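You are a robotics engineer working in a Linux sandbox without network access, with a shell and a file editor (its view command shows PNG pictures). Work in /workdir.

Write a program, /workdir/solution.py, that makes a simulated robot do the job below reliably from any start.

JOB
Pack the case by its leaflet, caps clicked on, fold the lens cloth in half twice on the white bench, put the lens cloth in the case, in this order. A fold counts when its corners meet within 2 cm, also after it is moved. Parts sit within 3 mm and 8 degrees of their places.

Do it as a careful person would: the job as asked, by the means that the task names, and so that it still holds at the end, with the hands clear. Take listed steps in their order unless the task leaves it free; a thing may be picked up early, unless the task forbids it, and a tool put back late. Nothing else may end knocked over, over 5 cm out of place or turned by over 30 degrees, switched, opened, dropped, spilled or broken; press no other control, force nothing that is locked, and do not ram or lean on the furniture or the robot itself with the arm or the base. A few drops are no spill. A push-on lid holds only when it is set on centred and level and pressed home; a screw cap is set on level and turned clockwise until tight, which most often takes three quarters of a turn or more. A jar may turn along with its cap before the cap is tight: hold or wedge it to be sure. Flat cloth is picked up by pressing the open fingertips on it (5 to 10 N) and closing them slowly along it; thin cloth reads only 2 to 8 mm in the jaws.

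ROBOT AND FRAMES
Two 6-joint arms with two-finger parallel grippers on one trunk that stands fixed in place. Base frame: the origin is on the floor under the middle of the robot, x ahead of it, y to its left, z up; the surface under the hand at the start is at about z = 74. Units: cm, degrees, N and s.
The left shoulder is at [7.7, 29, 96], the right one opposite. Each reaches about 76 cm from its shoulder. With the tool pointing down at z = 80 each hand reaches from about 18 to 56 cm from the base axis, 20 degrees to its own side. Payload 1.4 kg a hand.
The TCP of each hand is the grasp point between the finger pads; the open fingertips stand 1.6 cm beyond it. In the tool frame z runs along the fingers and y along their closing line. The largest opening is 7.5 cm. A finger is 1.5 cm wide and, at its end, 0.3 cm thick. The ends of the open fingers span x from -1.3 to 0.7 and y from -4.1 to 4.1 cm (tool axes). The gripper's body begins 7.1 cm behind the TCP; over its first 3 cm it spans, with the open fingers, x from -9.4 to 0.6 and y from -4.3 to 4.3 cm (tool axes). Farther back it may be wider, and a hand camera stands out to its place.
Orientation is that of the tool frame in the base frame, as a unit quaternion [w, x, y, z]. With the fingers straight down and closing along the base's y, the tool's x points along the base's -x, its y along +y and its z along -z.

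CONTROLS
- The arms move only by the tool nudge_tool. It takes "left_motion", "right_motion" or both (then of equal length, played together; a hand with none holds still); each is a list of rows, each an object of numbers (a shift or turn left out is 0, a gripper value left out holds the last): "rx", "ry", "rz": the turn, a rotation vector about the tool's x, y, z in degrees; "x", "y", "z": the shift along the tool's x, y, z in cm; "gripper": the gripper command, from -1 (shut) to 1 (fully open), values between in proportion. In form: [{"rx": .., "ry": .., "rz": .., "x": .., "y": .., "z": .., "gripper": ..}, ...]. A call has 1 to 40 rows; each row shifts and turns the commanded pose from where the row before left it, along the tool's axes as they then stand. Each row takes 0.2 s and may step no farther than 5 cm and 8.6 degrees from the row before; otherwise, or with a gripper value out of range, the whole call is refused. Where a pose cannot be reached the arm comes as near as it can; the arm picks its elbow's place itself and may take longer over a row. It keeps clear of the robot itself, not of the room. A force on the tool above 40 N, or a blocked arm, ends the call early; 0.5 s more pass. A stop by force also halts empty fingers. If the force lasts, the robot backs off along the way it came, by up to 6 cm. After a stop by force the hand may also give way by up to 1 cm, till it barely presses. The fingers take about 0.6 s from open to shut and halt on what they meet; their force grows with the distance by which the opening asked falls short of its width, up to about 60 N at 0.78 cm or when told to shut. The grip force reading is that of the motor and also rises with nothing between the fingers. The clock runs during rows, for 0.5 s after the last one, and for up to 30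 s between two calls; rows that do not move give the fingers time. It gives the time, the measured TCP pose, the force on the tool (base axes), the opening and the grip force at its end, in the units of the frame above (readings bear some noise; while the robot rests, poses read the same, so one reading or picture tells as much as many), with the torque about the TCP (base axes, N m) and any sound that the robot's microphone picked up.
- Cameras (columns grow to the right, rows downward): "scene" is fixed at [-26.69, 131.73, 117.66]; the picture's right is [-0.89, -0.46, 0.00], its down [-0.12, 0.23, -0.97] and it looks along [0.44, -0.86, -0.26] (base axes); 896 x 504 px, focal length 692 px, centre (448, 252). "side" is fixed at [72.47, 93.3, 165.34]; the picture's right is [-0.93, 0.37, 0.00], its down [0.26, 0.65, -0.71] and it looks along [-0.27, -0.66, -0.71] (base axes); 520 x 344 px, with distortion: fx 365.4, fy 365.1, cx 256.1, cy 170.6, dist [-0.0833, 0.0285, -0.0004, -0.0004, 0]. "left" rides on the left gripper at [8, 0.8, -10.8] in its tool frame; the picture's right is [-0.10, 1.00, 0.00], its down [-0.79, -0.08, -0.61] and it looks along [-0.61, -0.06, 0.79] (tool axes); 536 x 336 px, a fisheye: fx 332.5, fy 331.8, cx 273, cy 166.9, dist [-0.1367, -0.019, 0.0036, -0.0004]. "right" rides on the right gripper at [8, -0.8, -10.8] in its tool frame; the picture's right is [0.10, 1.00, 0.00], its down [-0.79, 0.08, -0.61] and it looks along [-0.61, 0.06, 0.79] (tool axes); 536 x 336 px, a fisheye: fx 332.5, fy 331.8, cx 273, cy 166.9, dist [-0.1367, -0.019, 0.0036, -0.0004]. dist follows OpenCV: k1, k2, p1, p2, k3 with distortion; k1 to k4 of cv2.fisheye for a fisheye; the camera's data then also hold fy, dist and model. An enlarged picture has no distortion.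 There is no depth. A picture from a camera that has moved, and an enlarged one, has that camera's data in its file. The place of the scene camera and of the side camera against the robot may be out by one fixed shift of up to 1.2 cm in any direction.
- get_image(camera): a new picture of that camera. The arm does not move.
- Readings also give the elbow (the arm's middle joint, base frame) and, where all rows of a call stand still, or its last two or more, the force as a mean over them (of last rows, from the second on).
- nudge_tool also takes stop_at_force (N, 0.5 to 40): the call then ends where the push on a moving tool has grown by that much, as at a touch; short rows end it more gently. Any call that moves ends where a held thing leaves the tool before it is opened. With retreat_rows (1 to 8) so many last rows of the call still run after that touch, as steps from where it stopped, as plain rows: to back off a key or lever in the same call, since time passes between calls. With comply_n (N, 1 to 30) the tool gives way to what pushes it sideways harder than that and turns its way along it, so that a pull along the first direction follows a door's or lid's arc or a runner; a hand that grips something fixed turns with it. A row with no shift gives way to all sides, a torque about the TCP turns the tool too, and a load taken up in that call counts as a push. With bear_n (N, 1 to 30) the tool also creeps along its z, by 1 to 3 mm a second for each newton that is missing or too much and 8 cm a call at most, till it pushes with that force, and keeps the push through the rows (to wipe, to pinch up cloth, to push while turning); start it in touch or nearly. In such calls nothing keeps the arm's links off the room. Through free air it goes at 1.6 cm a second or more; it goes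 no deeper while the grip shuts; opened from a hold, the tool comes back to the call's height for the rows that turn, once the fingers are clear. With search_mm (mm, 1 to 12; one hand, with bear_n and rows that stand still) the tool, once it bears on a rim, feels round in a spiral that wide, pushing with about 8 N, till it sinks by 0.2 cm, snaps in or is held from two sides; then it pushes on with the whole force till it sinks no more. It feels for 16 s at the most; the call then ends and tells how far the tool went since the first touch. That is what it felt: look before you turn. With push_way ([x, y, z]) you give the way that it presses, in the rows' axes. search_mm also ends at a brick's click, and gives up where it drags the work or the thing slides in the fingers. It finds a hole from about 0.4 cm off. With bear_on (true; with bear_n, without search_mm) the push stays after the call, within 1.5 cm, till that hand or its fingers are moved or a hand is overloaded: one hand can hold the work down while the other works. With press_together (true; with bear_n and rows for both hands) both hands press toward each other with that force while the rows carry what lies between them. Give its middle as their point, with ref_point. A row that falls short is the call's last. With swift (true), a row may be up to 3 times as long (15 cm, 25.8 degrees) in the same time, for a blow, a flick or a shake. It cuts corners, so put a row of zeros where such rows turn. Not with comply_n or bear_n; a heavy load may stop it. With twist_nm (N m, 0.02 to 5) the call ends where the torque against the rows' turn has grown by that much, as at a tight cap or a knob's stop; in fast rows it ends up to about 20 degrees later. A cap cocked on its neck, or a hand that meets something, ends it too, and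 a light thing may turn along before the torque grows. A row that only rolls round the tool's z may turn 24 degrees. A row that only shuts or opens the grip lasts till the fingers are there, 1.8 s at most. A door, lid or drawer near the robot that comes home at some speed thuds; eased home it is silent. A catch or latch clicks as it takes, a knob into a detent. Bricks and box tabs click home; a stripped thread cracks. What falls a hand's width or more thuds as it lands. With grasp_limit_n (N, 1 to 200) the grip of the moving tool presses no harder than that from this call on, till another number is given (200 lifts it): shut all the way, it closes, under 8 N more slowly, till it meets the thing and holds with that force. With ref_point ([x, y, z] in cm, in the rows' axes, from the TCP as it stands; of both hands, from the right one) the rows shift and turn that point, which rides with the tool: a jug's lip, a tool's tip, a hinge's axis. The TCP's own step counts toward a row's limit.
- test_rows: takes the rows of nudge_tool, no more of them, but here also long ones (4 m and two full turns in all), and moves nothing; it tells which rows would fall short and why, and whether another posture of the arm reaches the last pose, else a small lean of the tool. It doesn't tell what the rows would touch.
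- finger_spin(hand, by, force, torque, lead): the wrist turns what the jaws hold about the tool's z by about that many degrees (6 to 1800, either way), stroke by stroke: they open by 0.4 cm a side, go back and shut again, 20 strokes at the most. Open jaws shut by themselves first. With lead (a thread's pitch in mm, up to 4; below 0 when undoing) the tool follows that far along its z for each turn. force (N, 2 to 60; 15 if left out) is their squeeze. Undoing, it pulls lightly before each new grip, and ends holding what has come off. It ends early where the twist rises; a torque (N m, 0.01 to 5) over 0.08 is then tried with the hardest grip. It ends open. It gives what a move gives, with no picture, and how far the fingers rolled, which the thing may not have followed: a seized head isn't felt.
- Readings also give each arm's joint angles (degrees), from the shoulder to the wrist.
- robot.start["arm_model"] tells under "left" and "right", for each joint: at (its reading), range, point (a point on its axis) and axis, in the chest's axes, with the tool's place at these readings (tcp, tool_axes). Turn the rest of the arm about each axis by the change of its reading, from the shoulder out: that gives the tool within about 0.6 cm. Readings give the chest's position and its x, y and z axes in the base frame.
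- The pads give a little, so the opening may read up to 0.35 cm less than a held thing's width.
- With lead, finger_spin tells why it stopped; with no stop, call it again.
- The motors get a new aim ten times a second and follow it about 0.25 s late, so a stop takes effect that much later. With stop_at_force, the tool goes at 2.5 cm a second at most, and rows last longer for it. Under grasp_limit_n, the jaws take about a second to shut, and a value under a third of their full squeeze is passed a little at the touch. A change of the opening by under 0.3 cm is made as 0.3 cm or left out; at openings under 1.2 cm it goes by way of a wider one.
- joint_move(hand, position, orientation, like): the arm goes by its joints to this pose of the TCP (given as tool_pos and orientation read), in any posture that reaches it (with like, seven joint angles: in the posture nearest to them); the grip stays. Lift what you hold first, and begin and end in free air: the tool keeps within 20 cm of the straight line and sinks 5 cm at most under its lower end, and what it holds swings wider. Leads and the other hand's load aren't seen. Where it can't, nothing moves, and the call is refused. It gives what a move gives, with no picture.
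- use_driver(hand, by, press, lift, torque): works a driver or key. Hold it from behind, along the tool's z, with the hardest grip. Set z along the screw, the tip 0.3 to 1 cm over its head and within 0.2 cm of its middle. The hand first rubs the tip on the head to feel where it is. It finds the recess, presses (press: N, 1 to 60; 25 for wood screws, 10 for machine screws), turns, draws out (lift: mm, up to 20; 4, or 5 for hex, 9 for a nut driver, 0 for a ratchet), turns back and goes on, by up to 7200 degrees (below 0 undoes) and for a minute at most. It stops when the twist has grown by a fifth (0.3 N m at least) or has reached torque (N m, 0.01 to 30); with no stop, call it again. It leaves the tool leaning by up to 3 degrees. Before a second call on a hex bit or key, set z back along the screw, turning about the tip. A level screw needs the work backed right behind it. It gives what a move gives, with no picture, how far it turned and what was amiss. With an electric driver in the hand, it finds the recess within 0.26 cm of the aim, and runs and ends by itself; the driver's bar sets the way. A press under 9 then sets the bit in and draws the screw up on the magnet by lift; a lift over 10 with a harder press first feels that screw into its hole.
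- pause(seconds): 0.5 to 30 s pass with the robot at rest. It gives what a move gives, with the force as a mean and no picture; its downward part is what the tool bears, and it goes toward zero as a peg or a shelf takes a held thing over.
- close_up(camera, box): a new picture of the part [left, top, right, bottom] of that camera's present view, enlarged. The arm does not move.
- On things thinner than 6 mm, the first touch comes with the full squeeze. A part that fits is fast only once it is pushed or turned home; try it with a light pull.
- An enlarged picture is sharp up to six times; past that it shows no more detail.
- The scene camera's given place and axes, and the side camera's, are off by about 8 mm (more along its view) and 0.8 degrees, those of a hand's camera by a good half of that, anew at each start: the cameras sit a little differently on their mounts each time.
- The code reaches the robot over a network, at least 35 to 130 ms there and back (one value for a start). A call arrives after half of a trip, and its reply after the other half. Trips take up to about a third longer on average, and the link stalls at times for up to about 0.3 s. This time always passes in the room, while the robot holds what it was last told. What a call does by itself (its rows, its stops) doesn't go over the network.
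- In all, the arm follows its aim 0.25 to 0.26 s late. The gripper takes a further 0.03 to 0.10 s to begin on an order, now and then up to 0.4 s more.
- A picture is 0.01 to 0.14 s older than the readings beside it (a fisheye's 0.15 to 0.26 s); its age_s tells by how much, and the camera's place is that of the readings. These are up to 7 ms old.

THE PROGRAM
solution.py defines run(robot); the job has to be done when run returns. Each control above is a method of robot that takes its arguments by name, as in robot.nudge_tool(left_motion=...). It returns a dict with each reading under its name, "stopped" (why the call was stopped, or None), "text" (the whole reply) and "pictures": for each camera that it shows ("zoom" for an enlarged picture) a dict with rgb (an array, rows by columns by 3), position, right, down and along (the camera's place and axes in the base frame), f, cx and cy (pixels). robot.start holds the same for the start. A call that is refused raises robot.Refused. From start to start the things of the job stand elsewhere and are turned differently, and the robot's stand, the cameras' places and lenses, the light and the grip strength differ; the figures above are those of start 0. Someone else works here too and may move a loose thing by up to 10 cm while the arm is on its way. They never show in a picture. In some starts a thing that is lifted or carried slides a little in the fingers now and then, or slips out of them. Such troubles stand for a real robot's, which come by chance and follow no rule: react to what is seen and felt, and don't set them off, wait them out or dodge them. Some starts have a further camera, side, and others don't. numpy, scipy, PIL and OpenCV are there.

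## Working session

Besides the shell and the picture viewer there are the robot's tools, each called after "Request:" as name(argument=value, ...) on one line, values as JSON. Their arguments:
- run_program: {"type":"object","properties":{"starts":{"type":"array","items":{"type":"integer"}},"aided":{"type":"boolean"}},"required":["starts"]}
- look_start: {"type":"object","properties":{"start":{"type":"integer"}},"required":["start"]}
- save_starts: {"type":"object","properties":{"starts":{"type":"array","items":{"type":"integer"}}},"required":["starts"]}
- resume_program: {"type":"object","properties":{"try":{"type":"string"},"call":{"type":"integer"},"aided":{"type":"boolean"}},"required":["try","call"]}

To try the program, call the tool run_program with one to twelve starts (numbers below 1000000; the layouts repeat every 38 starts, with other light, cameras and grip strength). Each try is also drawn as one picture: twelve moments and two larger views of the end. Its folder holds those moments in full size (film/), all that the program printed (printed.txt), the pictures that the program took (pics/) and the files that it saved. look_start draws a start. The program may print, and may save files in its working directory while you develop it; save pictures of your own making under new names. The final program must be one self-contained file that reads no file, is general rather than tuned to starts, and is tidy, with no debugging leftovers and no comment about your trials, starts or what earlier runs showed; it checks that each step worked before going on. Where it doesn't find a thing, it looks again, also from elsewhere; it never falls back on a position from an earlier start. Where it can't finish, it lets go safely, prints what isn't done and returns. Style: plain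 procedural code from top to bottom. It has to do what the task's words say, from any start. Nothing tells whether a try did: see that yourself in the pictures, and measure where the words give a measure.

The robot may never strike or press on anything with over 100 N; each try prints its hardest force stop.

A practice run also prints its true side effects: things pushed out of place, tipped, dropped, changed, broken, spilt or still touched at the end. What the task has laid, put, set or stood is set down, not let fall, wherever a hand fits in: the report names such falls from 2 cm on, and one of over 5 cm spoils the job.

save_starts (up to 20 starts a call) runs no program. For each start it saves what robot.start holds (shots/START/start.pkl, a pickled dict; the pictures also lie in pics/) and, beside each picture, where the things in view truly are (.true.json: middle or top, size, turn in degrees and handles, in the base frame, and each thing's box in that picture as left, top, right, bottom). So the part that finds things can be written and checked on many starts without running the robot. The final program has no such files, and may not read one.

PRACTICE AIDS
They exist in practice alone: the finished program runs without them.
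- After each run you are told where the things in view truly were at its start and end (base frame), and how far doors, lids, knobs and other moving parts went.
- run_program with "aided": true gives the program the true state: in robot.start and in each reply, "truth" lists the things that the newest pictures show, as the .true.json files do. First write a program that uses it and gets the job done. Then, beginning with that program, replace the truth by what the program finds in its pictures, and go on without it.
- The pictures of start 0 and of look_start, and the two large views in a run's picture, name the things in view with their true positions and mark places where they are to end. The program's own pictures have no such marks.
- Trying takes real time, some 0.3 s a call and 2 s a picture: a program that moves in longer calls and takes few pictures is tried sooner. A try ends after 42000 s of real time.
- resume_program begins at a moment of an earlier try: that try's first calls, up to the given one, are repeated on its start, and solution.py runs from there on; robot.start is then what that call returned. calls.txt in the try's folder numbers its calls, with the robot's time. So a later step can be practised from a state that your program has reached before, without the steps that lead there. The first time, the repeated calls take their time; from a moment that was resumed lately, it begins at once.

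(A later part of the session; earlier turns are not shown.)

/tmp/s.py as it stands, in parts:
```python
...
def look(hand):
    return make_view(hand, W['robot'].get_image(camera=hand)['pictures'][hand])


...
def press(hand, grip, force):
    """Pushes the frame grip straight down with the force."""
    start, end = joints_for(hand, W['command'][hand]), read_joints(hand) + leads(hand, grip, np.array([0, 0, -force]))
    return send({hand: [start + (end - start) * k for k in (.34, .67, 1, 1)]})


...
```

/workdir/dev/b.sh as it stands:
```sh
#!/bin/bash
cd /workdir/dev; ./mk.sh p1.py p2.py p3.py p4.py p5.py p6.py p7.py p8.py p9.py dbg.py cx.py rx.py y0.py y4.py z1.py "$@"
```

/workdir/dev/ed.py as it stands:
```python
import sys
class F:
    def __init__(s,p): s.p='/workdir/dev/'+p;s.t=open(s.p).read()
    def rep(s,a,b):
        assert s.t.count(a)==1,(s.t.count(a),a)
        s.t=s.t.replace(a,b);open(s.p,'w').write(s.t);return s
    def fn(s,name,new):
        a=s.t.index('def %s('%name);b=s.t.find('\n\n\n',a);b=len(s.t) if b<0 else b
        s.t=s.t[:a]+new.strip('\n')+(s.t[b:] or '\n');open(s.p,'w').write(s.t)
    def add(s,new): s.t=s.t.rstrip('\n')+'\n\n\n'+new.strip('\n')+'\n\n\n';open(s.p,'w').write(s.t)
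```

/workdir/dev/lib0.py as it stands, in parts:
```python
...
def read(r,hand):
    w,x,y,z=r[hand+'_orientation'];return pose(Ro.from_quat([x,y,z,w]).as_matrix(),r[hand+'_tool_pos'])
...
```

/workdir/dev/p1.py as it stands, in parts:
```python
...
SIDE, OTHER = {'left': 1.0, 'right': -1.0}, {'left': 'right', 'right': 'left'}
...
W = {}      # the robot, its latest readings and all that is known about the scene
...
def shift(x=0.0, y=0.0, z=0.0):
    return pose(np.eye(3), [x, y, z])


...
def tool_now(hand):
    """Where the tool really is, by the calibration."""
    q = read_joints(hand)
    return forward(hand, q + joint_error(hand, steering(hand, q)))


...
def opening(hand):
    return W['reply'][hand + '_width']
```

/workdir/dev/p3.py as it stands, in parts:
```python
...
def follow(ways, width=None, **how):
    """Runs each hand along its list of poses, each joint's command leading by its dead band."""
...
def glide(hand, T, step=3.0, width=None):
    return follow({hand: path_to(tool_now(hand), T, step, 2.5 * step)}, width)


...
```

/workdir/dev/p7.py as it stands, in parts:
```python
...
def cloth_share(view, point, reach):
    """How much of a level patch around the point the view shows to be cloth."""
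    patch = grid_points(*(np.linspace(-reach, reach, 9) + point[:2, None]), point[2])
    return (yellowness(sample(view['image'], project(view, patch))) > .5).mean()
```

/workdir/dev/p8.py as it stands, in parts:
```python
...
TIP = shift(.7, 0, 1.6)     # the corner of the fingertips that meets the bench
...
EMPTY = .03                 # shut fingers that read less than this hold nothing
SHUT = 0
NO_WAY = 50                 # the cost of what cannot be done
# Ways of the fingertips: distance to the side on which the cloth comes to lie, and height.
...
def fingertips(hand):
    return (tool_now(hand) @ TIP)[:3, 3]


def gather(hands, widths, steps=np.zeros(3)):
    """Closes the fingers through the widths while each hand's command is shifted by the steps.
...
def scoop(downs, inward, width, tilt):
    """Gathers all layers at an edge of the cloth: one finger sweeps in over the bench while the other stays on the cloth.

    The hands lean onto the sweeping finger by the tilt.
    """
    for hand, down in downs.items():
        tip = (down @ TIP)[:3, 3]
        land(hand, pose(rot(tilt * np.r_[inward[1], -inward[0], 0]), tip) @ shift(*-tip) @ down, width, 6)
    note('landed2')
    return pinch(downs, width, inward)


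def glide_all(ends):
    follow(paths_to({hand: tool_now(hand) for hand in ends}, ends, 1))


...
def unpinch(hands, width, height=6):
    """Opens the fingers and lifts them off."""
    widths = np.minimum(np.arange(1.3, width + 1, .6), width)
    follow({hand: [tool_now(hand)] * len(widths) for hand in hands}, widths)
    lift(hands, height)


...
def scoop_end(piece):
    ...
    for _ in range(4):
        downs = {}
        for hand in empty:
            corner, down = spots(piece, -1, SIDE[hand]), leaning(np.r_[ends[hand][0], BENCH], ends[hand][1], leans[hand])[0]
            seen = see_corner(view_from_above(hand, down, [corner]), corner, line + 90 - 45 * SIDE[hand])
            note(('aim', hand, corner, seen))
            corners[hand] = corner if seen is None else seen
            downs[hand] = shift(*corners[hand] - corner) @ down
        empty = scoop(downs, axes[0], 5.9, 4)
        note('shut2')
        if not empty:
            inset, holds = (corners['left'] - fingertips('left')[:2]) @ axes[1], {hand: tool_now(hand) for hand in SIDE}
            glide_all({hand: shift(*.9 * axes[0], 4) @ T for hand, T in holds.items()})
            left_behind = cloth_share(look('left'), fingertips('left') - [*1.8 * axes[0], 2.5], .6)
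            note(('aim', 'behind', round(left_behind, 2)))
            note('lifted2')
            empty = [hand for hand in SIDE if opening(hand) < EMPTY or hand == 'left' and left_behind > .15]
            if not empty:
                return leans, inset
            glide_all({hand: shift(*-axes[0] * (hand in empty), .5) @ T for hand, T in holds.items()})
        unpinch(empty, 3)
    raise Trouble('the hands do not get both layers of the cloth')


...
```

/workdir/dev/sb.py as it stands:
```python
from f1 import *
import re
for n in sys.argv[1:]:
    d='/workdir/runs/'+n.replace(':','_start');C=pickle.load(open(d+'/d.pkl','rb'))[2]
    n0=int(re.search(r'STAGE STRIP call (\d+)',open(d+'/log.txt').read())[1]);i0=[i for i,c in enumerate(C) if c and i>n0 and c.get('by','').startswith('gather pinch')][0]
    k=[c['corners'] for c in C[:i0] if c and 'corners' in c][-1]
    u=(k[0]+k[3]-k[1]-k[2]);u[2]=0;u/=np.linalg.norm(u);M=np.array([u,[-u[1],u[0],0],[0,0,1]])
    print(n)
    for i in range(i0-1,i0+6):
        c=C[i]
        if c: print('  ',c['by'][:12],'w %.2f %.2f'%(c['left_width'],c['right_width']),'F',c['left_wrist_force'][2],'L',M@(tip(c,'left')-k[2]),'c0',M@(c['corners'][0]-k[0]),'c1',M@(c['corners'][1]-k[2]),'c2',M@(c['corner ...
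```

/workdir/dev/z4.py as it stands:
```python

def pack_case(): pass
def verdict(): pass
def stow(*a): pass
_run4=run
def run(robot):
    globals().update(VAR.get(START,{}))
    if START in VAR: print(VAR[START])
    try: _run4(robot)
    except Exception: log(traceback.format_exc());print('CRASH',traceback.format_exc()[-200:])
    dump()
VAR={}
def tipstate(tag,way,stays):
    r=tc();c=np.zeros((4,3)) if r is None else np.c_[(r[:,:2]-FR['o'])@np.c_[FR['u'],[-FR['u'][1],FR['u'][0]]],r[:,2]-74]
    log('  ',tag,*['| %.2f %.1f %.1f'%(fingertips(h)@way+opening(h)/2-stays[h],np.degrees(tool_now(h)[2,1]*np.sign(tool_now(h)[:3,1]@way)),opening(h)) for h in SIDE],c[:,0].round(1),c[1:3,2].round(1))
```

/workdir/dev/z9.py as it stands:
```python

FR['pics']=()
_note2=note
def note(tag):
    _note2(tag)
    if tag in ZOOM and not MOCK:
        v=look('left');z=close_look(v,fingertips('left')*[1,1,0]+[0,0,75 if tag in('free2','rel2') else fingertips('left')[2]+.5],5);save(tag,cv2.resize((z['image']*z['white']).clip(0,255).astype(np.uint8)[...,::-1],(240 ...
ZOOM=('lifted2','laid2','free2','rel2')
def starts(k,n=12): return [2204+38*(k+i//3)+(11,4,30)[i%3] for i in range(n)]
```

```bash
cd /workdir/dev; cp p8.py p8_v21.py; python3 - <<'EOF'
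from ed import F
f=F('p8.py')
f.rep("SHUT = 0\n","SNUG = .36                  # the opening that holds a doubled hem without crushing it\n")
f.fn('pinch','''
def pucker(hands, width, sweep=(0, 0)):
    """Nearly closes the fingers along the cloth on which they press, then eases the press, or cloth would jam under them.

    With a sweep the hands move that way meanwhile, so that the finger on that side stays where it is.
    """
    W['squeeze'].update(dict.fromkeys(hands, 200))
    widths = np.arange(width, 1.25, -.35 if any(sweep) else -.2)
    gather(hands, widths, np.c_[np.outer((width - widths) / 2 + 1.3, sweep), (widths - width) / 20])
    for hand in hands:
        press(hand, TIP, 1.5)


def pinch(hands, width):
    """Pinches up the cloth on which the fingers press; gives the hands that have not got it."""
    pucker(hands, width)
    gather(hands, np.zeros(2))
    return [hand for hand in hands if opening(hand) < EMPTY]
''')
f.rep("""    return pinch(downs, width, inward)
""","""    pucker(downs, width, inward)
    widths = np.array([1.02, .69, SNUG, SNUG])
    if not follow({hand: [shift(*k * inward, -.1) @ tool_now(hand) for k in (.3, .55, .75, .75)] for hand in downs}, widths):
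        gather(downs, widths[2:])
    for hand in downs:
        press(hand, TIP, 0)
        if opening(hand) > .65:         # a layer is caught under a fingertip
            note(('aim', 'jam', hand, opening(hand)))
            glide(hand, shift(z=.5) @ tool_now(hand), .2, opening(hand) + .35)
            gather([hand], np.full(3, SNUG))
            note(('aim', 'jam', hand, opening(hand)))
""")
f.rep("""        empty = scoop(downs, axes[0], 5.9, 4)
        note('shut2')
        if not empty:
            inset, holds = (corners['left'] - fingertips('left')[:2]) @ axes[1], {hand: tool_now(hand) for hand in SIDE}
            glide_all({hand: shift(*.9 * axes[0], 4) @ T for hand, T in holds.items()})
            left_behind = cloth_share(look('left'), fingertips('left') - [*1.8 * axes[0], 2.5], .6)
            note(('aim', 'behind', round(left_behind, 2)))
            note('lifted2')
            empty = [hand for hand in SIDE if opening(hand) < EMPTY or hand == 'left' and left_behind > .15]
            if not empty:
                return leans, inset
            glide_all({hand: shift(*-axes[0] * (hand in empty), .5) @ T for hand, T in holds.items()})
        unpinch(empty, 3)
""","""        scoop(downs, axes[0], 5.9, 4)
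        note('shut2')
        inset, holds = (corners['left'] - fingertips('left')[:2]) @ axes[1], {hand: tool_now(hand) for hand in SIDE}
        glide_all({hand: shift(*.7 * axes[0], 4) @ T for hand, T in holds.items()})
        left_behind = {hand: cloth_share(look(hand), fingertips(hand) - [*1.8 * axes[0], 2.5], .6) for hand in SIDE}
        note(('aim', 'behind', *np.round(list(left_behind.values()), 2)))
        note('lifted2')
        empty = [hand for hand in SIDE if left_behind[hand] > .15]
        if not empty:
            return leans, inset
        glide_all({hand: shift(*-axes[0] * (hand in empty), .5) @ T for hand, T in holds.items()})
        unpinch(empty, 3)
""")
EOF
cat > v.py <<'EOF'
S=[4370+k for k in (4,7,9,11,16,22,26,28,30,31,33,37)]
VAR={}
EOF
./b.sh z4.py z9.py v.py; python3 -c "exec(open('v.py').read());print(S)"; timeout 550 python3 mock.py 11 | tail -3
```

```text
[4374, 4377, 4379, 4381, 4386, 4392, 4396, 4398, 4400, 4401, 4403, 4407]
MOCK 11 done 93 calls 232 s sim 47 s real
```

```bash
cd /workdir/dev; python3 - <<'EOF'
from ed import F
f=F('p8.py')
f.rep("""    gather(hands, np.zeros(2))
    return""","""    gather(hands, np.zeros(2))
    for hand in hands:
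        press(hand, TIP, 0)
    return""")
EOF
./b.sh z4.py z9.py v.py; sed -i "s/c\['by'\]\[:12\]/c.get('by','')[:12]/" sb.py
```

```text
(no output)
```

Request:
run_program(starts=[4374,4377,4379,4381,4386,4392,4396,4398,4400,4401,4403,4407], aided=true)

```text
start 4374: the program ran to its end; ended at 374 s after 187 calls; force stops 0; side effects: none; picture: runs/121_start4374/film.png
truly, at the start (base frame, cm): polish tin middle [31.2, -34.3, 75.6], turned -82.0 degrees; eye loupe middle [37.9, -22.4, 75.8], turned -93.0 degrees; lens brush middle [37.7, -28.2, 77.8], turned 51.0 degrees; dust blower middle [34.0, -43.2, 78.6], turned 106.0 degrees; swab tube middle [38.0, -8.8, 77.5], turned -84.0 degrees; lens cleaner middle [29.7, -26.4, 78.1], turned -116.0 degrees; cleaner cap middle [36.3, -3.0, 75.3], turned 171.0 degrees; swab cap middle [28.4, -4.0, 74.7], turned -64.0 degrees; polish cap middle [29.4, -19.3, 74.6], turned -78.0 degrees; lens cloth middle [47.6, 25.7, 74.0], its own corners [[33.2, 40.5, 74.1], [32.8, 12.4, 74.1], [61.1, 11.4, 74.1], [61.6, 39.5, 74.1]], 100% lying open; white bench top [59.0, -1.5, 74.0], turned -90.0 degrees; case top [53.0, -25.9, 74.5], turned -90.0 degrees; blue case middle [53.0, -19.5, 75.2], turned -90.0 degrees
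truly, at the end (base frame, cm): polish tin middle [31.2, -34.3, 75.6], turned -82.0 degrees; eye loupe middle [37.9, -22.4, 75.8], turned -93.0 degrees; lens brush middle [37.7, -28.2, 77.8], turned 51.0 degrees; dust blower middle [34.0, -43.2, 78.6], turned 106.0 degrees; swab tube middle [38.0, -8.8, 77.5], turned -84.0 degrees; lens cleaner middle [29.7, -26.4, 78.1], turned -116.0 degrees; cleaner cap middle [36.3, -3.0, 75.3], turned 171.0 degrees; swab cap middle [28.4, -4.0, 74.7], turned -64.0 degrees; polish cap middle [29.4, -19.3, 74.6], turned -78.0 degrees; lens cloth middle [46.1, 13.9, 74.4], its own corners [[54.0, 18.4, 74.2], [55.1, 17.3, 75.0], [54.9, 17.7, 75.2], [53.4, 18.1, 74.1]], 28% lying open; white bench top [59.0, -1.5, 74.0], turned -90.0 degrees; case top [53.0, -25.9, 74.5], turned -90.0 degrees; lamp hood middle [47.5, 78.0, 76.8], turned -90.0 degrees
fold 1 gap 0.3 0.1 shear -0.5 -0.5 rel2 2.1/1.9

start 4377: the program ran to its end; ended at 311 s after 158 calls; force stops 0; side effects: none; picture: runs/121_start4377/film.png
truly, at the start (base frame, cm): polish tin middle [43.4, -37.6, 75.6], turned 42.0 degrees; eye loupe middle [34.4, -46.5, 75.8], turned 152.0 degrees; lens brush middle [44.0, -51.9, 77.8], turned -9.0 degrees; dust blower middle [35.2, -36.9, 78.6], turned -162.0 degrees; swab tube middle [35.6, -5.1, 77.5], turned -11.0 degrees; lens cleaner middle [41.9, -13.5, 78.1], turned -81.0 degrees; cleaner cap middle [32.6, -11.4, 75.3], turned 15.0 degrees; swab cap middle [36.3, -22.3, 74.7], turned -86.0 degrees; polish cap middle [42.9, -28.5, 74.6], turned -90.0 degrees; lens cloth middle [51.3, 12.5, 74.0], its own corners [[39.1, 29.1, 74.1], [34.8, 1.3, 74.1], [62.7, -3.5, 74.1], [67.0, 24.3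, 74.1]], 100% lying open; white bench top [64.0, -11.5, 74.0], turned -90.0 degrees; case top [58.0, -35.9, 74.5], turned -90.0 degrees; blue case middle [58.0, -29.5, 75.2], turned -90.0 degrees
truly, at the end (base frame, cm): polish tin middle [43.4, -37.6, 75.6], turned 42.0 degrees; eye loupe middle [34.4, -46.5, 75.8], turned 152.0 degrees; lens brush middle [44.0, -51.9, 77.8], turned -9.0 degrees; dust blower middle [35.2, -36.9, 78.6], turned -162.0 degrees; swab tube middle [35.6, -5.1, 77.5], turned -11.0 degrees; lens cleaner middle [41.9, -13.5, 78.1], turned -81.0 degrees; cleaner cap middle [32.6, -11.4, 75.3], turned 15.0 degrees; swab cap middle [36.3, -22.3, 74.7], turned -86.0 degrees; polish cap middle [42.9, -28.5, 74.6], turned -90.0 degrees; lens cloth middle [40.9, 22.1, 74.4], its own corners [[47.9, 28.9, 74.2], [47.9, 28.0, 75.3], [47.4, 28.0, 75.4], [46.9, 28.6, 74.1]], 27% lying open; white bench top [64.0, -11.5, 74.0], turned -90.0 degrees; case top [58.0, -35.9, 74.5], turned -90.0 degrees; spot lens middle [42.5, 71.5, 74.5], turned -90.0 degrees; lamp hood middle [52.5, 68.0, 76.8], turned -90.0 degrees
fold 1 gap 0.2 -0.3 shear -0.3 -0.3 rel2 1.7/1.2

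start 4379: the program ran to its end; ended at 336 s after 168 calls; force stops 0; side effects: none; picture: runs/121_start4379/film.png
truly, at the start (base frame, cm): polish tin middle [53.3, -41.5, 75.6], turned -95.0 degrees; eye loupe middle [44.3, -42.1, 75.8], turned -132.0 degrees; lens brush middle [38.7, -37.8, 77.8], turned -90.0 degrees; dust blower middle [41.2, -32.2, 78.6], turned -104.0 degrees; swab tube middle [43.7, -1.0, 77.5], turned 175.0 degrees; lens cleaner middle [43.8, -10.0, 78.1], turned -67.0 degrees; cleaner cap middle [37.1, -3.0, 75.3], turned 165.0 degrees; swab cap middle [37.5, -13.6, 74.7], turned -15.0 degrees; polish cap middle [40.8, -20.0, 74.6], turned -3.0 degrees; lens cloth middle [46.6, 22.4, 74.0], its own corners [[30.4, 35.2, 74.1], [33.7, 7.2, 74.1], [61.9, 10.1, 74.1], [58.6, 38.0, 74.1]], 100% lying open; white bench top [64.0, -1.5, 74.0], turned -90.0 degrees; case top [58.0, -25.9, 74.5], turned -90.0 degrees; blue case middle [58.0, -19.5, 75.2], turned -90.0 degrees
truly, at the end (base frame, cm): polish tin middle [53.3, -41.5, 75.6], turned -95.0 degrees; eye loupe middle [44.3, -42.1, 75.8], turned -132.0 degrees; lens brush middle [38.7, -37.8, 77.8], turned -90.0 degrees; dust blower middle [41.2, -32.2, 78.6], turned -104.0 degrees; swab tube middle [43.7, -1.0, 77.5], turned 175.0 degrees; lens cleaner middle [43.8, -10.0, 78.1], turned -67.0 degrees; cleaner cap middle [37.1, -3.0, 75.3], turned 165.0 degrees; swab cap middle [37.5, -13.6, 74.7], turned -15.0 degrees; polish cap middle [40.8, -20.0, 74.6], turned -3.0 degrees; lens cloth middle [40.4, 20.3, 74.4], its own corners [[47.6, 26.8, 74.2], [47.7, 27.1, 74.9], [46.7, 27.2, 75.4], [47.0, 26.0, 74.1]], 27% lying open; white bench top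 [64.0, -1.5, 74.0], turned -90.0 degrees; case top [58.0, -25.9, 74.5], turned -90.0 degrees
fold 1 gap 0.8 0.2 shear -0.4 -0.4 rel2 1.8/1.3

start 4381: the program ran to its end; ended at 312 s after 156 calls; force stops 0; side effects: none; picture: runs/121_start4381/film.png
truly, at the start (base frame, cm): polish tin middle [38.0, -22.0, 75.6], turned -149.0 degrees; eye loupe middle [39.4, -46.9, 75.8], turned -65.0 degrees; lens brush middle [28.4, -19.5, 77.8], turned 173.0 degrees; dust blower middle [30.0, -39.6, 78.6], turned -156.0 degrees; swab tube middle [38.0, -32.6, 77.5], turned -173.0 degrees; lens cleaner middle [34.2, -14.1, 78.1], turned 105.0 degrees; cleaner cap middle [33.0, -5.1, 75.3], turned 153.0 degrees; swab cap middle [38.8, -6.2, 74.7], turned -56.0 degrees; polish cap middle [29.2, -28.3, 74.6], turned 79.0 degrees; lens cloth middle [51.2, 20.3, 74.0], its own corners [[39.4, 37.3, 74.1], [34.4, 9.7, 74.1], [62.2, 4.1, 74.1], [67.3, 31.7, 74.1]], 100% lying open; white bench top [59.0, -6.5, 74.0], turned -90.0 degrees; case top [53.0, -30.9, 74.5], turned -90.0 degrees; blue case middle [53.0, -24.5, 75.2], turned -90.0 degrees
truly, at the end (base frame, cm): polish tin middle [38.0, -22.0, 75.6], turned -149.0 degrees; eye loupe middle [39.4, -46.9, 75.8], turned -65.0 degrees; lens brush middle [28.4, -19.5, 77.8], turned 173.0 degrees; dust blower middle [30.0, -39.6, 78.6], turned -156.0 degrees; swab tube middle [38.0, -32.6, 77.5], turned -173.0 degrees; lens cleaner middle [34.2, -14.1, 78.1], turned 105.0 degrees; cleaner cap middle [33.0, -5.1, 75.3], turned 153.0 degrees; swab cap middle [38.8, -6.2, 74.7], turned -56.0 degrees; polish cap middle [29.2, -28.3, 74.6], turned 79.0 degrees; lens cloth middle [41.1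, 14.2, 74.5], its own corners [[48.1, 20.7, 74.2], [48.1, 20.6, 75.0], [48.0, 20.8, 75.0], [47.6, 20.5, 74.1]], 26% lying open; white bench top [59.0, -6.5, 74.0], turned -90.0 degrees; case top [53.0, -30.9, 74.5], turned -90.0 degrees; lamp hood middle [47.5, 73.0, 76.8], turned -90.0 degrees; spot lens middle [37.5, 76.5, 74.5], turned -90.0 degrees
fold 1 gap 0.2 -0.2 shear -0.6 -0.5 rel2 1.0/0.5

start 4386: the program ran to its end; ended at 314 s after 161 calls; force stops 0; side effects: none; picture: runs/121_start4386/film.png
truly, at the start (base frame, cm): polish tin middle [29.6, -48.2, 75.6], turned -25.0 degrees; eye loupe middle [34.9, -38.5, 75.8], turned -33.0 degrees; lens brush middle [37.1, -10.3, 77.8], turned -92.0 degrees; dust blower middle [47.9, -50.8, 78.6], turned 155.0 degrees; swab tube middle [39.2, -18.5, 77.5], turned -17.0 degrees; lens cleaner middle [38.2, -27.8, 78.1], turned 75.0 degrees; cleaner cap middle [28.9, -7.1, 75.3], turned 17.0 degrees; swab cap middle [32.0, -21.4, 74.7], turned -118.0 degrees; polish cap middle [30.3, -27.8, 74.6], turned 95.0 degrees; lens cloth middle [44.5, 19.3, 74.0], its own corners [[28.4, 32.2, 74.1], [31.5, 4.2, 74.1], [59.7, 6.9, 74.1], [56.6, 34.8, 74.1]], 100% lying open; white bench top [59.0, -6.5, 74.0], turned -90.0 degrees; case top [53.0, -30.9, 74.5], turned -90.0 degrees; blue case middle [53.0, -24.5, 75.2], turned -90.0 degrees
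truly, at the end (base frame, cm): polish tin middle [29.6, -48.2, 75.6], turned -25.0 degrees; eye loupe middle [34.9, -38.5, 75.8], turned -33.0 degrees; lens brush middle [37.1, -10.3, 77.8], turned -92.0 degrees; dust blower middle [47.9, -50.8, 78.6], turned 155.0 degrees; swab tube middle [39.2, -18.5, 77.5], turned -17.0 degrees; lens cleaner middle [38.2, -27.8, 78.1], turned 75.0 degrees; cleaner cap middle [28.9, -7.1, 75.3], turned 17.0 degrees; swab cap middle [32.0, -21.4, 74.7], turned -118.0 degrees; polish cap middle [30.3, -27.8, 74.6], turned 95.0 degrees; lens cloth middle [41.2, 16.9, 74.4], its own corners [[48.0, 23.9, 74.2], [47.9, 23.6, 75.0], [47.0, 24.0, 75.3], [47.4, 23.1, 74.1]], 28% lying open; white bench top [59.0, -6.5, 74.0], turned -90.0 degrees; case top [53.0, -30.9, 74.5], turned -90.0 degrees; lamp hood middle [47.5, 73.0, 76.8], turned -90.0 degrees; spot lens middle [37.5, 76.5, 74.5], turned -90.0 degrees
fold 1 gap 0.6 0.1 shear -0.3 -0.3 rel2 1.6/1.0

start 4392: the program ran to its end; ended at 318 s after 161 calls; force stops 0; side effects: none; picture: runs/121_start4392/film.png
truly, at the start (base frame, cm): polish tin middle [49.0, -54.1, 75.6], turned -162.0 degrees; eye loupe middle [41.4, -50.0, 75.8], turned 3.0 degrees; lens brush middle [36.5, -15.7, 77.8], turned -137.0 degrees; dust blower middle [50.1, -47.1, 78.6], turned 0.0 degrees; swab tube middle [35.7, -32.0, 77.5], turned -96.0 degrees; lens cleaner middle [36.0, -7.7, 78.1], turned 35.0 degrees; cleaner cap middle [29.1, -2.5, 75.3], turned 54.0 degrees; swab cap middle [29.4, -8.0, 74.7], turned -114.0 degrees; polish cap middle [28.9, -26.9, 74.6], turned -93.0 degrees; lens cloth middle [45.4, 16.6, 74.0], its own corners [[27.5, 26.9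, 74.1], [34.8, -0.2, 74.1], [62.3, 6.6, 74.1], [55.1, 33.8, 74.1]], 100% lying open; white bench top [59.0, -6.5, 74.0], turned -90.0 degrees; case top [53.0, -30.9, 74.5], turned -90.0 degrees; blue case middle [53.0, -24.5, 75.2], turned -90.0 degrees
truly, at the end (base frame, cm): polish tin middle [49.0, -54.1, 75.6], turned -162.0 degrees; eye loupe middle [41.4, -50.0, 75.8], turned 3.0 degrees; lens brush middle [36.5, -15.7, 77.8], turned -137.0 degrees; dust blower middle [50.1, -47.1, 78.6], turned 0.0 degrees; swab tube middle [35.7, -32.0, 77.5], turned -96.0 degrees; lens cleaner middle [36.0, -7.7, 78.1], turned 35.0 degrees; cleaner cap middle [29.1, -2.5, 75.3], turned 54.0 degrees; swab cap middle [29.4, -8.0, 74.7], turned -114.0 degrees; polish cap middle [28.9, -26.9, 74.6], turned -93.0 degrees; lens cloth middle [41.1, 20.4, 74.3], its own corners [[48.0, 26.6, 74.1], [48.4, 26.7, 75.5], [47.5, 27.3, 74.9], [47.3, 25.8, 74.0]], 30% lying open; white bench top [59.0, -6.5, 74.0], turned -90.0 degrees; case top [53.0, -30.9, 74.5], turned -90.0 degrees; spot lens middle [37.5, 76.5, 74.5], turned -90.0 degrees
fold 1 gap 0.2 -0.2 shear -0.5 -0.6 rel2 2.1/1.5

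start 4396: the program ran to its end; ended at 318 s after 158 calls; force stops 0; side effects: none; picture: runs/121_start4396/film.png
truly, at the start (base frame, cm): polish tin middle [24.5, -43.8, 75.6], turned -166.0 degrees; eye loupe middle [31.7, -46.7, 75.8], turned -68.0 degrees; lens brush middle [36.9, -8.7, 77.8], turned 71.0 degrees; dust blower middle [27.4, -25.4, 78.6], turned -96.0 degrees; swab tube middle [21.1, -27.7, 77.5], turned 174.0 degrees; lens cleaner middle [30.7, -11.7, 78.1], turned -71.0 degrees; cleaner cap middle [26.6, -4.8, 75.3], turned -125.0 degrees; swab cap middle [34.0, -21.5, 74.7], turned 68.0 degrees; polish cap middle [30.3, -33.4, 74.6], turned 87.0 degrees; lens cloth middle [45.2, 15.0, 74.0], its own corners [[28.1, 26.5, 74.1], [33.5, -1.1, 74.1], [61.4, 3.9, 74.1], [56.0, 31.5, 74.1]], 100% lying open; white bench top [54.0, -11.5, 74.0], turned -90.0 degrees; case top [48.0, -35.9, 74.5], turned -90.0 degrees; blue case middle [48.0, -29.5, 75.2], turned -90.0 degrees; leaflet middle [72.5, -25.2, 87.3], turned -81.0 degrees
truly, at the end (base frame, cm): polish tin middle [24.5, -43.8, 75.6], turned -166.0 degrees; eye loupe middle [31.7, -46.7, 75.8], turned -68.0 degrees; lens brush middle [36.9, -8.7, 77.8], turned 71.0 degrees; dust blower middle [27.4, -25.4, 78.6], turned -96.0 degrees; swab tube middle [21.1, -27.7, 77.5], turned 174.0 degrees; lens cleaner middle [30.7, -11.7, 78.1], turned -71.0 degrees; cleaner cap middle [26.6, -4.8, 75.3], turned -125.0 degrees; swab cap middle [34.0, -21.5, 74.7], turned 68.0 degrees; polish cap middle [30.3, -33.4, 74.6], turned 87.0 degrees; lens cloth middle [41.9, 17.3, 74.4], its own corners [[49.0, 24.1, 74.1], [49.4, 23.3, 74.9], [48.7, 23.5, 75.1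], [48.1, 23.9, 74.1]], 27% lying open; white bench top [54.0, -11.5, 74.0], turned -90.0 degrees; case top [48.0, -35.9, 74.5], turned -90.0 degrees; lamp hood middle [42.5, 68.0, 76.8], turned -90.0 degrees; spot lens middle [32.5, 71.5, 74.5], turned -90.0 degrees; lamp hood middle [52.5, 68.0, 76.8], turned -90.0 degrees; blue case middle [48.0, -29.5, 75.2], turned -90.0 degrees
fold 1 gap -0.0 -0.0 shear -0.5 -0.5 rel2 1.6/1.4

start 4398: the program ran to its end; ended at 301 s after 162 calls; force stops 0; side effects: none; picture: runs/121_start4398/film.png
truly, at the start (base frame, cm): polish tin middle [31.9, -49.0, 75.6], turned 156.0 degrees; eye loupe middle [27.2, -8.5, 75.8], turned -173.0 degrees; lens brush middle [28.0, -39.9, 77.8], turned 86.0 degrees; dust blower middle [27.3, -31.8, 78.6], turned -60.0 degrees; swab tube middle [22.6, -0.5, 77.5], turned 57.0 degrees; lens cleaner middle [34.0, -23.5, 78.1], turned -11.0 degrees; cleaner cap middle [20.8, -12.0, 75.3], turned 12.0 degrees; swab cap middle [34.5, -6.0, 74.7], turned -114.0 degrees; polish cap middle [25.0, -22.5, 74.6], turned -104.0 degrees; lens cloth middle [37.3, 14.9, 74.0], its own corners [[20.5, 26.9, 74.1], [25.1, -0.9, 74.1], [53.2, 3.3, 74.1], [48.6, 31.1, 74.1]], 100% lying open; white bench top [54.0, -6.5, 74.0], turned -90.0 degrees; case top [48.0, -30.9, 74.5], turned -90.0 degrees; blue case middle [48.0, -24.5, 75.2], turned -90.0 degrees
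truly, at the end (base frame, cm): polish tin middle [31.9, -49.0, 75.6], turned 156.0 degrees; eye loupe middle [27.2, -8.5, 75.8], turned -173.0 degrees; lens brush middle [28.0, -39.9, 77.8], turned 86.0 degrees; dust blower middle [27.3, -31.8, 78.6], turned -60.0 degrees; swab tube middle [22.6, -0.5, 77.5], turned 57.0 degrees; lens cleaner middle [34.0, -23.5, 78.1], turned -11.0 degrees; cleaner cap middle [20.8, -12.0, 75.3], turned 12.0 degrees; swab cap middle [34.5, -6.0, 74.7], turned -114.0 degrees; polish cap middle [25.0, -22.5, 74.6], turned -104.0 degrees; lens cloth middle [37.3, 10.6, 74.4], its own corners [[42.6, 18.8, 74.2], [43.3, 18.3, 75.1], [42.1, 18.2, 75.6], [42.1, 18.0, 74.1]], 27% lying open; white bench top [54.0, -6.5, 74.0], turned -90.0 degrees; case top [48.0, -30.9, 74.5], turned -90.0 degrees; lamp hood middle [42.5, 73.0, 76.8], turned -90.0 degrees; spot lens middle [32.5, 76.5, 74.5], turned -90.0 degrees; blue case middle [48.0, -24.5, 75.2], turned -90.0 degrees; lamp hood middle [52.5, 73.0, 76.8], turned -90.0 degrees
fold 1 gap 0.5 -0.0 shear -0.3 -0.3 rel2 1.6/1.2

start 4400: the program ran to its end; ended at 328 s after 170 calls; force stops 0; side effects: none; picture: runs/121_start4400/film.png
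truly, at the start (base frame, cm): polish tin middle [40.2, -47.1, 75.6], turned -83.0 degrees; eye loupe middle [38.0, -30.1, 75.8], turned 155.0 degrees; lens brush middle [36.6, -22.4, 77.8], turned -58.0 degrees; dust blower middle [31.2, -43.0, 78.6], turned -77.0 degrees; swab tube middle [24.5, -21.0, 77.5], turned 141.0 degrees; lens cleaner middle [35.8, -13.5, 78.1], turned 143.0 degrees; cleaner cap middle [41.7, -3.5, 75.3], turned -29.0 degrees; swab cap middle [30.8, -3.3, 74.7], turned 1.0 degrees; polish cap middle [30.8, -22.9, 74.6], turned -96.0 degrees; lens cloth middle [46.5, 15.8, 74.0], its own corners [[27.8, 24.5, 74.1], [37.6, -1.7, 74.1], [64.3, 7.4, 74.1], [54.6, 33.8, 74.1]], 100% lying open; white bench top [59.0, -6.5, 74.0], turned -90.0 degrees; case top [53.0, -30.9, 74.5], turned -90.0 degrees; blue case middle [53.0, -24.5, 75.2], turned -90.0 degrees
truly, at the end (base frame, cm): polish tin middle [40.2, -47.1, 75.6], turned -83.0 degrees; eye loupe middle [38.0, -30.1, 75.8], turned 155.0 degrees; lens brush middle [36.6, -22.4, 77.8], turned -58.0 degrees; dust blower middle [31.2, -43.0, 78.6], turned -77.0 degrees; swab tube middle [24.5, -21.0, 77.5], turned 141.0 degrees; lens cleaner middle [35.8, -13.5, 78.1], turned 143.0 degrees; cleaner cap middle [41.7, -3.5, 75.3], turned -29.0 degrees; swab cap middle [30.8, -3.3, 74.7], turned 1.0 degrees; polish cap middle [30.8, -22.9, 74.6], turned -96.0 degrees; lens cloth middle [42.2, 16.4, 74.4], its own corners [[48.9, 23.0, 74.2], [49.0, 23.0, 75.1], [48.4, 23.3, 75.4], [48.6, 22.7, 74.1]], 27% lying open; white bench top [59.0, -6.5, 74.0], turned -90.0 degrees; case top [53.0, -30.9, 74.5], turned -90.0 degrees; lamp hood middle [47.5, 73.0, 76.8], turned -90.0 degrees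; spot lens middle [37.5, 76.5, 74.5], turned -90.0 degrees
fold 1 gap 0.2 -0.5 shear -0.1 -0.2 rel2 1.4/0.7

start 4401: the program ran to its end; ended at 396 s after 210 calls; force stops 0; side effects: none; picture: runs/121_start4401/film.png
truly, at the start (base frame, cm): polish tin middle [51.3, -58.2, 75.6], turned 174.0 degrees; eye loupe middle [38.6, -42.1, 75.8], turned 130.0 degrees; lens brush middle [39.8, -29.0, 77.8], turned 91.0 degrees; dust blower middle [46.3, -45.0, 78.6], turned 27.0 degrees; swab tube middle [38.0, -14.0, 77.5], turned -73.0 degrees; lens cleaner middle [47.5, -13.6, 78.1], turned 67.0 degrees; cleaner cap middle [39.0, -5.4, 75.3], turned 16.0 degrees; swab cap middle [46.6, -23.0, 74.7], turned 4.0 degrees; polish cap middle [37.8, -34.8, 74.6], turned -165.0 degrees; lens cloth middle [61.0, 10.7, 74.0], its own corners [[45.4, 24.2, 74.1], [47.4, -3.8, 74.1], [75.7, -2.4, 74.1], [73.8, 25.7, 74.1]], 100% lying open; white bench top [69.0, -11.5, 74.0], turned -90.0 degrees; case top [63.0, -35.9, 74.5], turned -90.0 degrees
truly, at the end (base frame, cm): polish tin middle [51.3, -58.2, 75.6], turned 174.0 degrees; eye loupe middle [38.6, -42.1, 75.8], turned 130.0 degrees; lens brush middle [39.8, -29.0, 77.8], turned 91.0 degrees; dust blower middle [46.3, -45.0, 78.6], turned 27.0 degrees; swab tube middle [38.0, -14.0, 77.5], turned -73.0 degrees; lens cleaner middle [47.5, -13.6, 78.1], turned 67.0 degrees; cleaner cap middle [39.0, -5.4, 75.3], turned 16.0 degrees; swab cap middle [46.6, -23.0, 74.7], turned 4.0 degrees; polish cap middle [37.8, -34.8, 74.6], turned -165.0 degrees; lens cloth middle [46.0, 12.4, 74.4], its own corners [[52.8, 19.2, 74.2], [51.7, 18.5, 75.3], [51.7, 19.5, 75.5], [52.5, 18.9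, 74.1]], 27% lying open; white bench top [69.0, -11.5, 74.0], turned -90.0 degrees; case top [63.0, -35.9, 74.5], turned -90.0 degrees; spot lens middle [47.5, 71.5, 74.5], turned -90.0 degrees; lamp hood middle [57.5, 68.0, 76.8], turned -90.0 degrees
fold 1 gap -0.1 -0.1 shear -0.7 -0.7 rel2 1.7/1.3

start 4403: the program ran to its end; ended at 351 s after 175 calls; force stops 0; side effects: none; picture: runs/121_start4403/film.png
truly, at the start (base frame, cm): polish tin middle [53.5, -48.6, 75.6], turned -31.0 degrees; eye loupe middle [34.9, -36.9, 75.8], turned 24.0 degrees; lens brush middle [44.1, -18.2, 77.8], turned -146.0 degrees; dust blower middle [42.5, -24.7, 78.6], turned -19.0 degrees; swab tube middle [43.8, -45.5, 77.5], turned 70.0 degrees; lens cleaner middle [44.2, -5.4, 78.1], turned 149.0 degrees; cleaner cap middle [39.0, -12.3, 75.3], turned -94.0 degrees; swab cap middle [32.2, -6.5, 74.7], turned 108.0 degrees; polish cap middle [35.4, -26.6, 74.6], turned -93.0 degrees; lens cloth middle [48.3, 18.5, 74.0], its own corners [[30.3, 28.5, 74.1], [38.0, 1.5, 74.1], [65.4, 8.8, 74.1], [57.7, 35.8, 74.1]], 100% lying open; white bench top [64.0, -6.5, 74.0], turned -90.0 degrees; case top [58.0, -30.9, 74.5], turned -90.0 degrees; blue case middle [58.0, -24.5, 75.2], turned -90.0 degrees
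truly, at the end (base frame, cm): polish tin middle [53.5, -48.6, 75.6], turned -31.0 degrees; eye loupe middle [34.9, -36.9, 75.8], turned 24.0 degrees; lens brush middle [44.1, -18.2, 77.8], turned -146.0 degrees; dust blower middle [42.5, -24.7, 78.6], turned -19.0 degrees; swab tube middle [43.8, -45.5, 77.5], turned 70.0 degrees; lens cleaner middle [44.2, -5.4, 78.1], turned 149.0 degrees; cleaner cap middle [39.0, -12.3, 75.3], turned -94.0 degrees; swab cap middle [32.2, -6.5, 74.7], turned 108.0 degrees; polish cap middle [35.4, -26.6, 74.6], turned -93.0 degrees; lens cloth middle [42.4, 10.3, 74.5], its own corners [[48.8, 17.1, 74.2], [49.3, 17.0, 75.2], [48.6, 17.1, 75.3], [48.5, 16.8, 74.1]], 27% lying open; white bench top [64.0, -6.5, 74.0], turned -90.0 degrees; case top [58.0, -30.9, 74.5], turned -90.0 degrees; spot lens middle [42.5, 76.5, 74.5], turned -90.0 degrees; lamp hood middle [52.5, 73.0, 76.8], turned -90.0 degrees
fold 1 gap -0.1 -0.3 shear -0.5 -0.4 rel2 1.4/0.8

start 4407: the program ran to its end; ended at 329 s after 174 calls; force stops 0; side effects: none; picture: runs/121_start4407/film.png
truly, at the start (base frame, cm): polish tin middle [39.8, -46.5, 75.6], turned 29.0 degrees; eye loupe middle [27.1, -30.8, 75.8], turned 98.0 degrees; lens brush middle [32.3, -48.7, 77.8], turned 157.0 degrees; dust blower middle [25.4, -47.4, 78.6], turned -102.0 degrees; swab tube middle [34.0, -21.8, 77.5], turned -12.0 degrees; lens cleaner middle [32.8, -6.8, 78.1], turned 87.0 degrees; cleaner cap middle [27.2, -4.9, 75.3], turned 129.0 degrees; swab cap middle [31.9, -12.5, 74.7], turned 155.0 degrees; polish cap middle [25.6, -22.6, 74.6], turned -92.0 degrees; lens cloth middle [40.9, 20.4, 74.0], its own corners [[30.1,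 38.1, 74.1], [23.5, 10.7, 74.1], [51.0, 3.6, 74.1], [57.5, 31.0, 74.1]], 100% lying open; white bench top [54.0, -6.5, 74.0], turned -90.0 degrees; case top [48.0, -30.9, 74.5], turned -90.0 degrees; blue case middle [48.0, -24.5, 75.2], turned -90.0 degrees
truly, at the end (base frame, cm): polish tin middle [39.8, -46.5, 75.6], turned 29.0 degrees; eye loupe middle [27.1, -30.8, 75.8], turned 98.0 degrees; lens brush middle [32.3, -48.7, 77.8], turned 157.0 degrees; dust blower middle [25.4, -47.4, 78.6], turned -102.0 degrees; swab tube middle [34.0, -21.8, 77.5], turned -12.0 degrees; lens cleaner middle [32.8, -6.8, 78.1], turned 87.0 degrees; cleaner cap middle [27.2, -4.9, 75.3], turned 129.0 degrees; swab cap middle [22.8, -14.0, 74.7], turned 156.0 degrees; polish cap middle [25.6, -22.6, 74.6], turned -92.0 degrees; lens cloth middle [39.2, 17.1, 74.4], its own corners [[44.2, 25.4, 74.2], [44.4, 25.4, 75.0], [43.5, 25.4, 75.3], [43.8, 24.4, 74.1]], 28% lying open; white bench top [54.0, -6.5, 74.0], turned -90.0 degrees; case top [48.0, -30.9, 74.5], turned -90.0 degrees; lamp hood middle [42.5, 73.0, 76.8], turned -90.0 degrees; spot lens middle [32.5, 76.5, 74.5], turned -90.0 degrees; blue case middle [48.0, -24.5, 75.2], turned -90.0 degrees; lamp hood middle [52.5, 73.0, 76.8], turned -90.0 degrees
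fold 1 gap 0.8 -0.2 shear -0.2 -0.2 rel2 1.6/1.2
```

```bash
cd /workdir/dev; python3 stg.py 121 | cut -c1-220; grep "jam\|again\|TROUBLE" ../runs/121_*/log.txt; grep -h "behind" ../runs/121_*/log.txt | cut -c11- | tr '\n' ','
```

```text
121:4374 |st +.5 +.3 n +.1 |sh +.3 +.3 z 0.9 0.3 w 0.46 0.44 |wa +.4 +.3 |rel 03 +.6 +.4 12 +.3 -.3 P +1.5 -.5 z 1.0 1.2 = 2.1
121:4377 |st +.3 +.2 n -.3 |sh +.3 +.3 z 0.3 0.1 w 0.42 0.39 |wa +.4 +.4 |rel 03 +1.0 +.3 12 +.5 +.0 P +.2 -.7 z 1.3 1.4 = 1.7
121:4379 |st +.4 +.8 n +.2 |sh +.3 +.8 z 0.7 0.0 w 0.41 0.44 |wa +.3 +.8 |rel 03 +.6 +.8 12 +1.0 -.1 P -.1 +.8 z 0.9 1.4 = 1.8
121:4381 |st +.6 +.2 n -.2 |sh +.5 +.2 z 0.4 0.1 w 0.49 0.46 |wa +.4 +.2 |rel 03 +.5 +.2 12 +.1 -.2 P +.2 +.1 z 1.0 1.0 = 1.0
121:4386 |st +.3 +.5 n +.1 |sh +.3 +.6 z 0.6 0.1 w 0.48 0.44 |wa +.1 +.7 |rel 03 +.6 +.8 12 +.9 -.4 P -.3 +.3 z 1.0 1.3 = 1.6
121:4392 |st +.5 +.2 n -.2 |sh +.4 +.5 z 0.9 0.9 w 0.46 0.41 |wa +.3 +.9 |rel 03 +.7 +.8 12 +.9 -.6 P +.3 +.8 z 1.5 0.9 = 2.1
121:4396 |st +.5 +.0 n -.0 |sh +.5 +.1 z 0.7 0.1 w 0.47 0.43 |wa +.4 +.1 |rel 03 +.9 +.2 12 +.7 -.2 P +.5 -.6 z 0.9 1.1 = 1.6
121:4398 |st +.3 +.6 n -.0 |sh +.3 +.6 z 0.2 0.0 w 0.46 0.42 |wa +.3 +.5 |rel 03 +.7 +.6 12 +1.2 -.3 P +.2 -.2 z 1.1 1.6 = 1.6
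121:4400 |st +.1 +.2 n -.5 |sh +.0 +.3 z 0.4 0.1 w 0.48 0.44 |wa +.0 +.3 |rel 03 +.3 +.3 12 +.6 -.3 P -.0 +.3 z 1.1 1.4 = 1.4
121:4401 |st +.7 -.1 n -.1 |sh +.2 +.2 z 1.5 0.3 w 0.32 0.40 |wa +.3 +.3 |rel 03 +.3 +.3 12 +.0 -1.0 P -1.0 -.0 z 1.3 1.5 = 1.7
121:4403 |st +.5 -.1 n -.3 |sh +.4 +.0 z 0.7 0.4 w 0.42 0.43 |wa +.2 +.1 |rel 03 +.2 +.3 12 +.7 -.1 P +.3 +.1 z 1.2 1.3 = 1.4
121:4407 |st +.2 +.8 n -.2 |sh +.1 +.8 z 0.2 0.0 w 0.47 0.45 |wa +.1 +.8 |rel 03 +.7 +.8 12 +.8 -.3 P +.1 +.5 z 1.0 1.3 = 1.6
../runs/121_start4401/log.txt:aim jam left 0.79
../runs/121_start4401/log.txt:aim jam left 0.76
../runs/121_start4401/log.txt:aim jam left 0.76
../runs/121_start4401/log.txt:aim jam left 0.32
 0.0 0.0, 0.0 0.0, 0.0 0.0, 0.0 0.0, 0.0 0.0, 0.0 0.0, 0.0 0.0, 0.0 0.0, 0.0 0.0, 0.89 0.0, 0.0 0.0, 0.0 0.0, 0.0 0.0,
```

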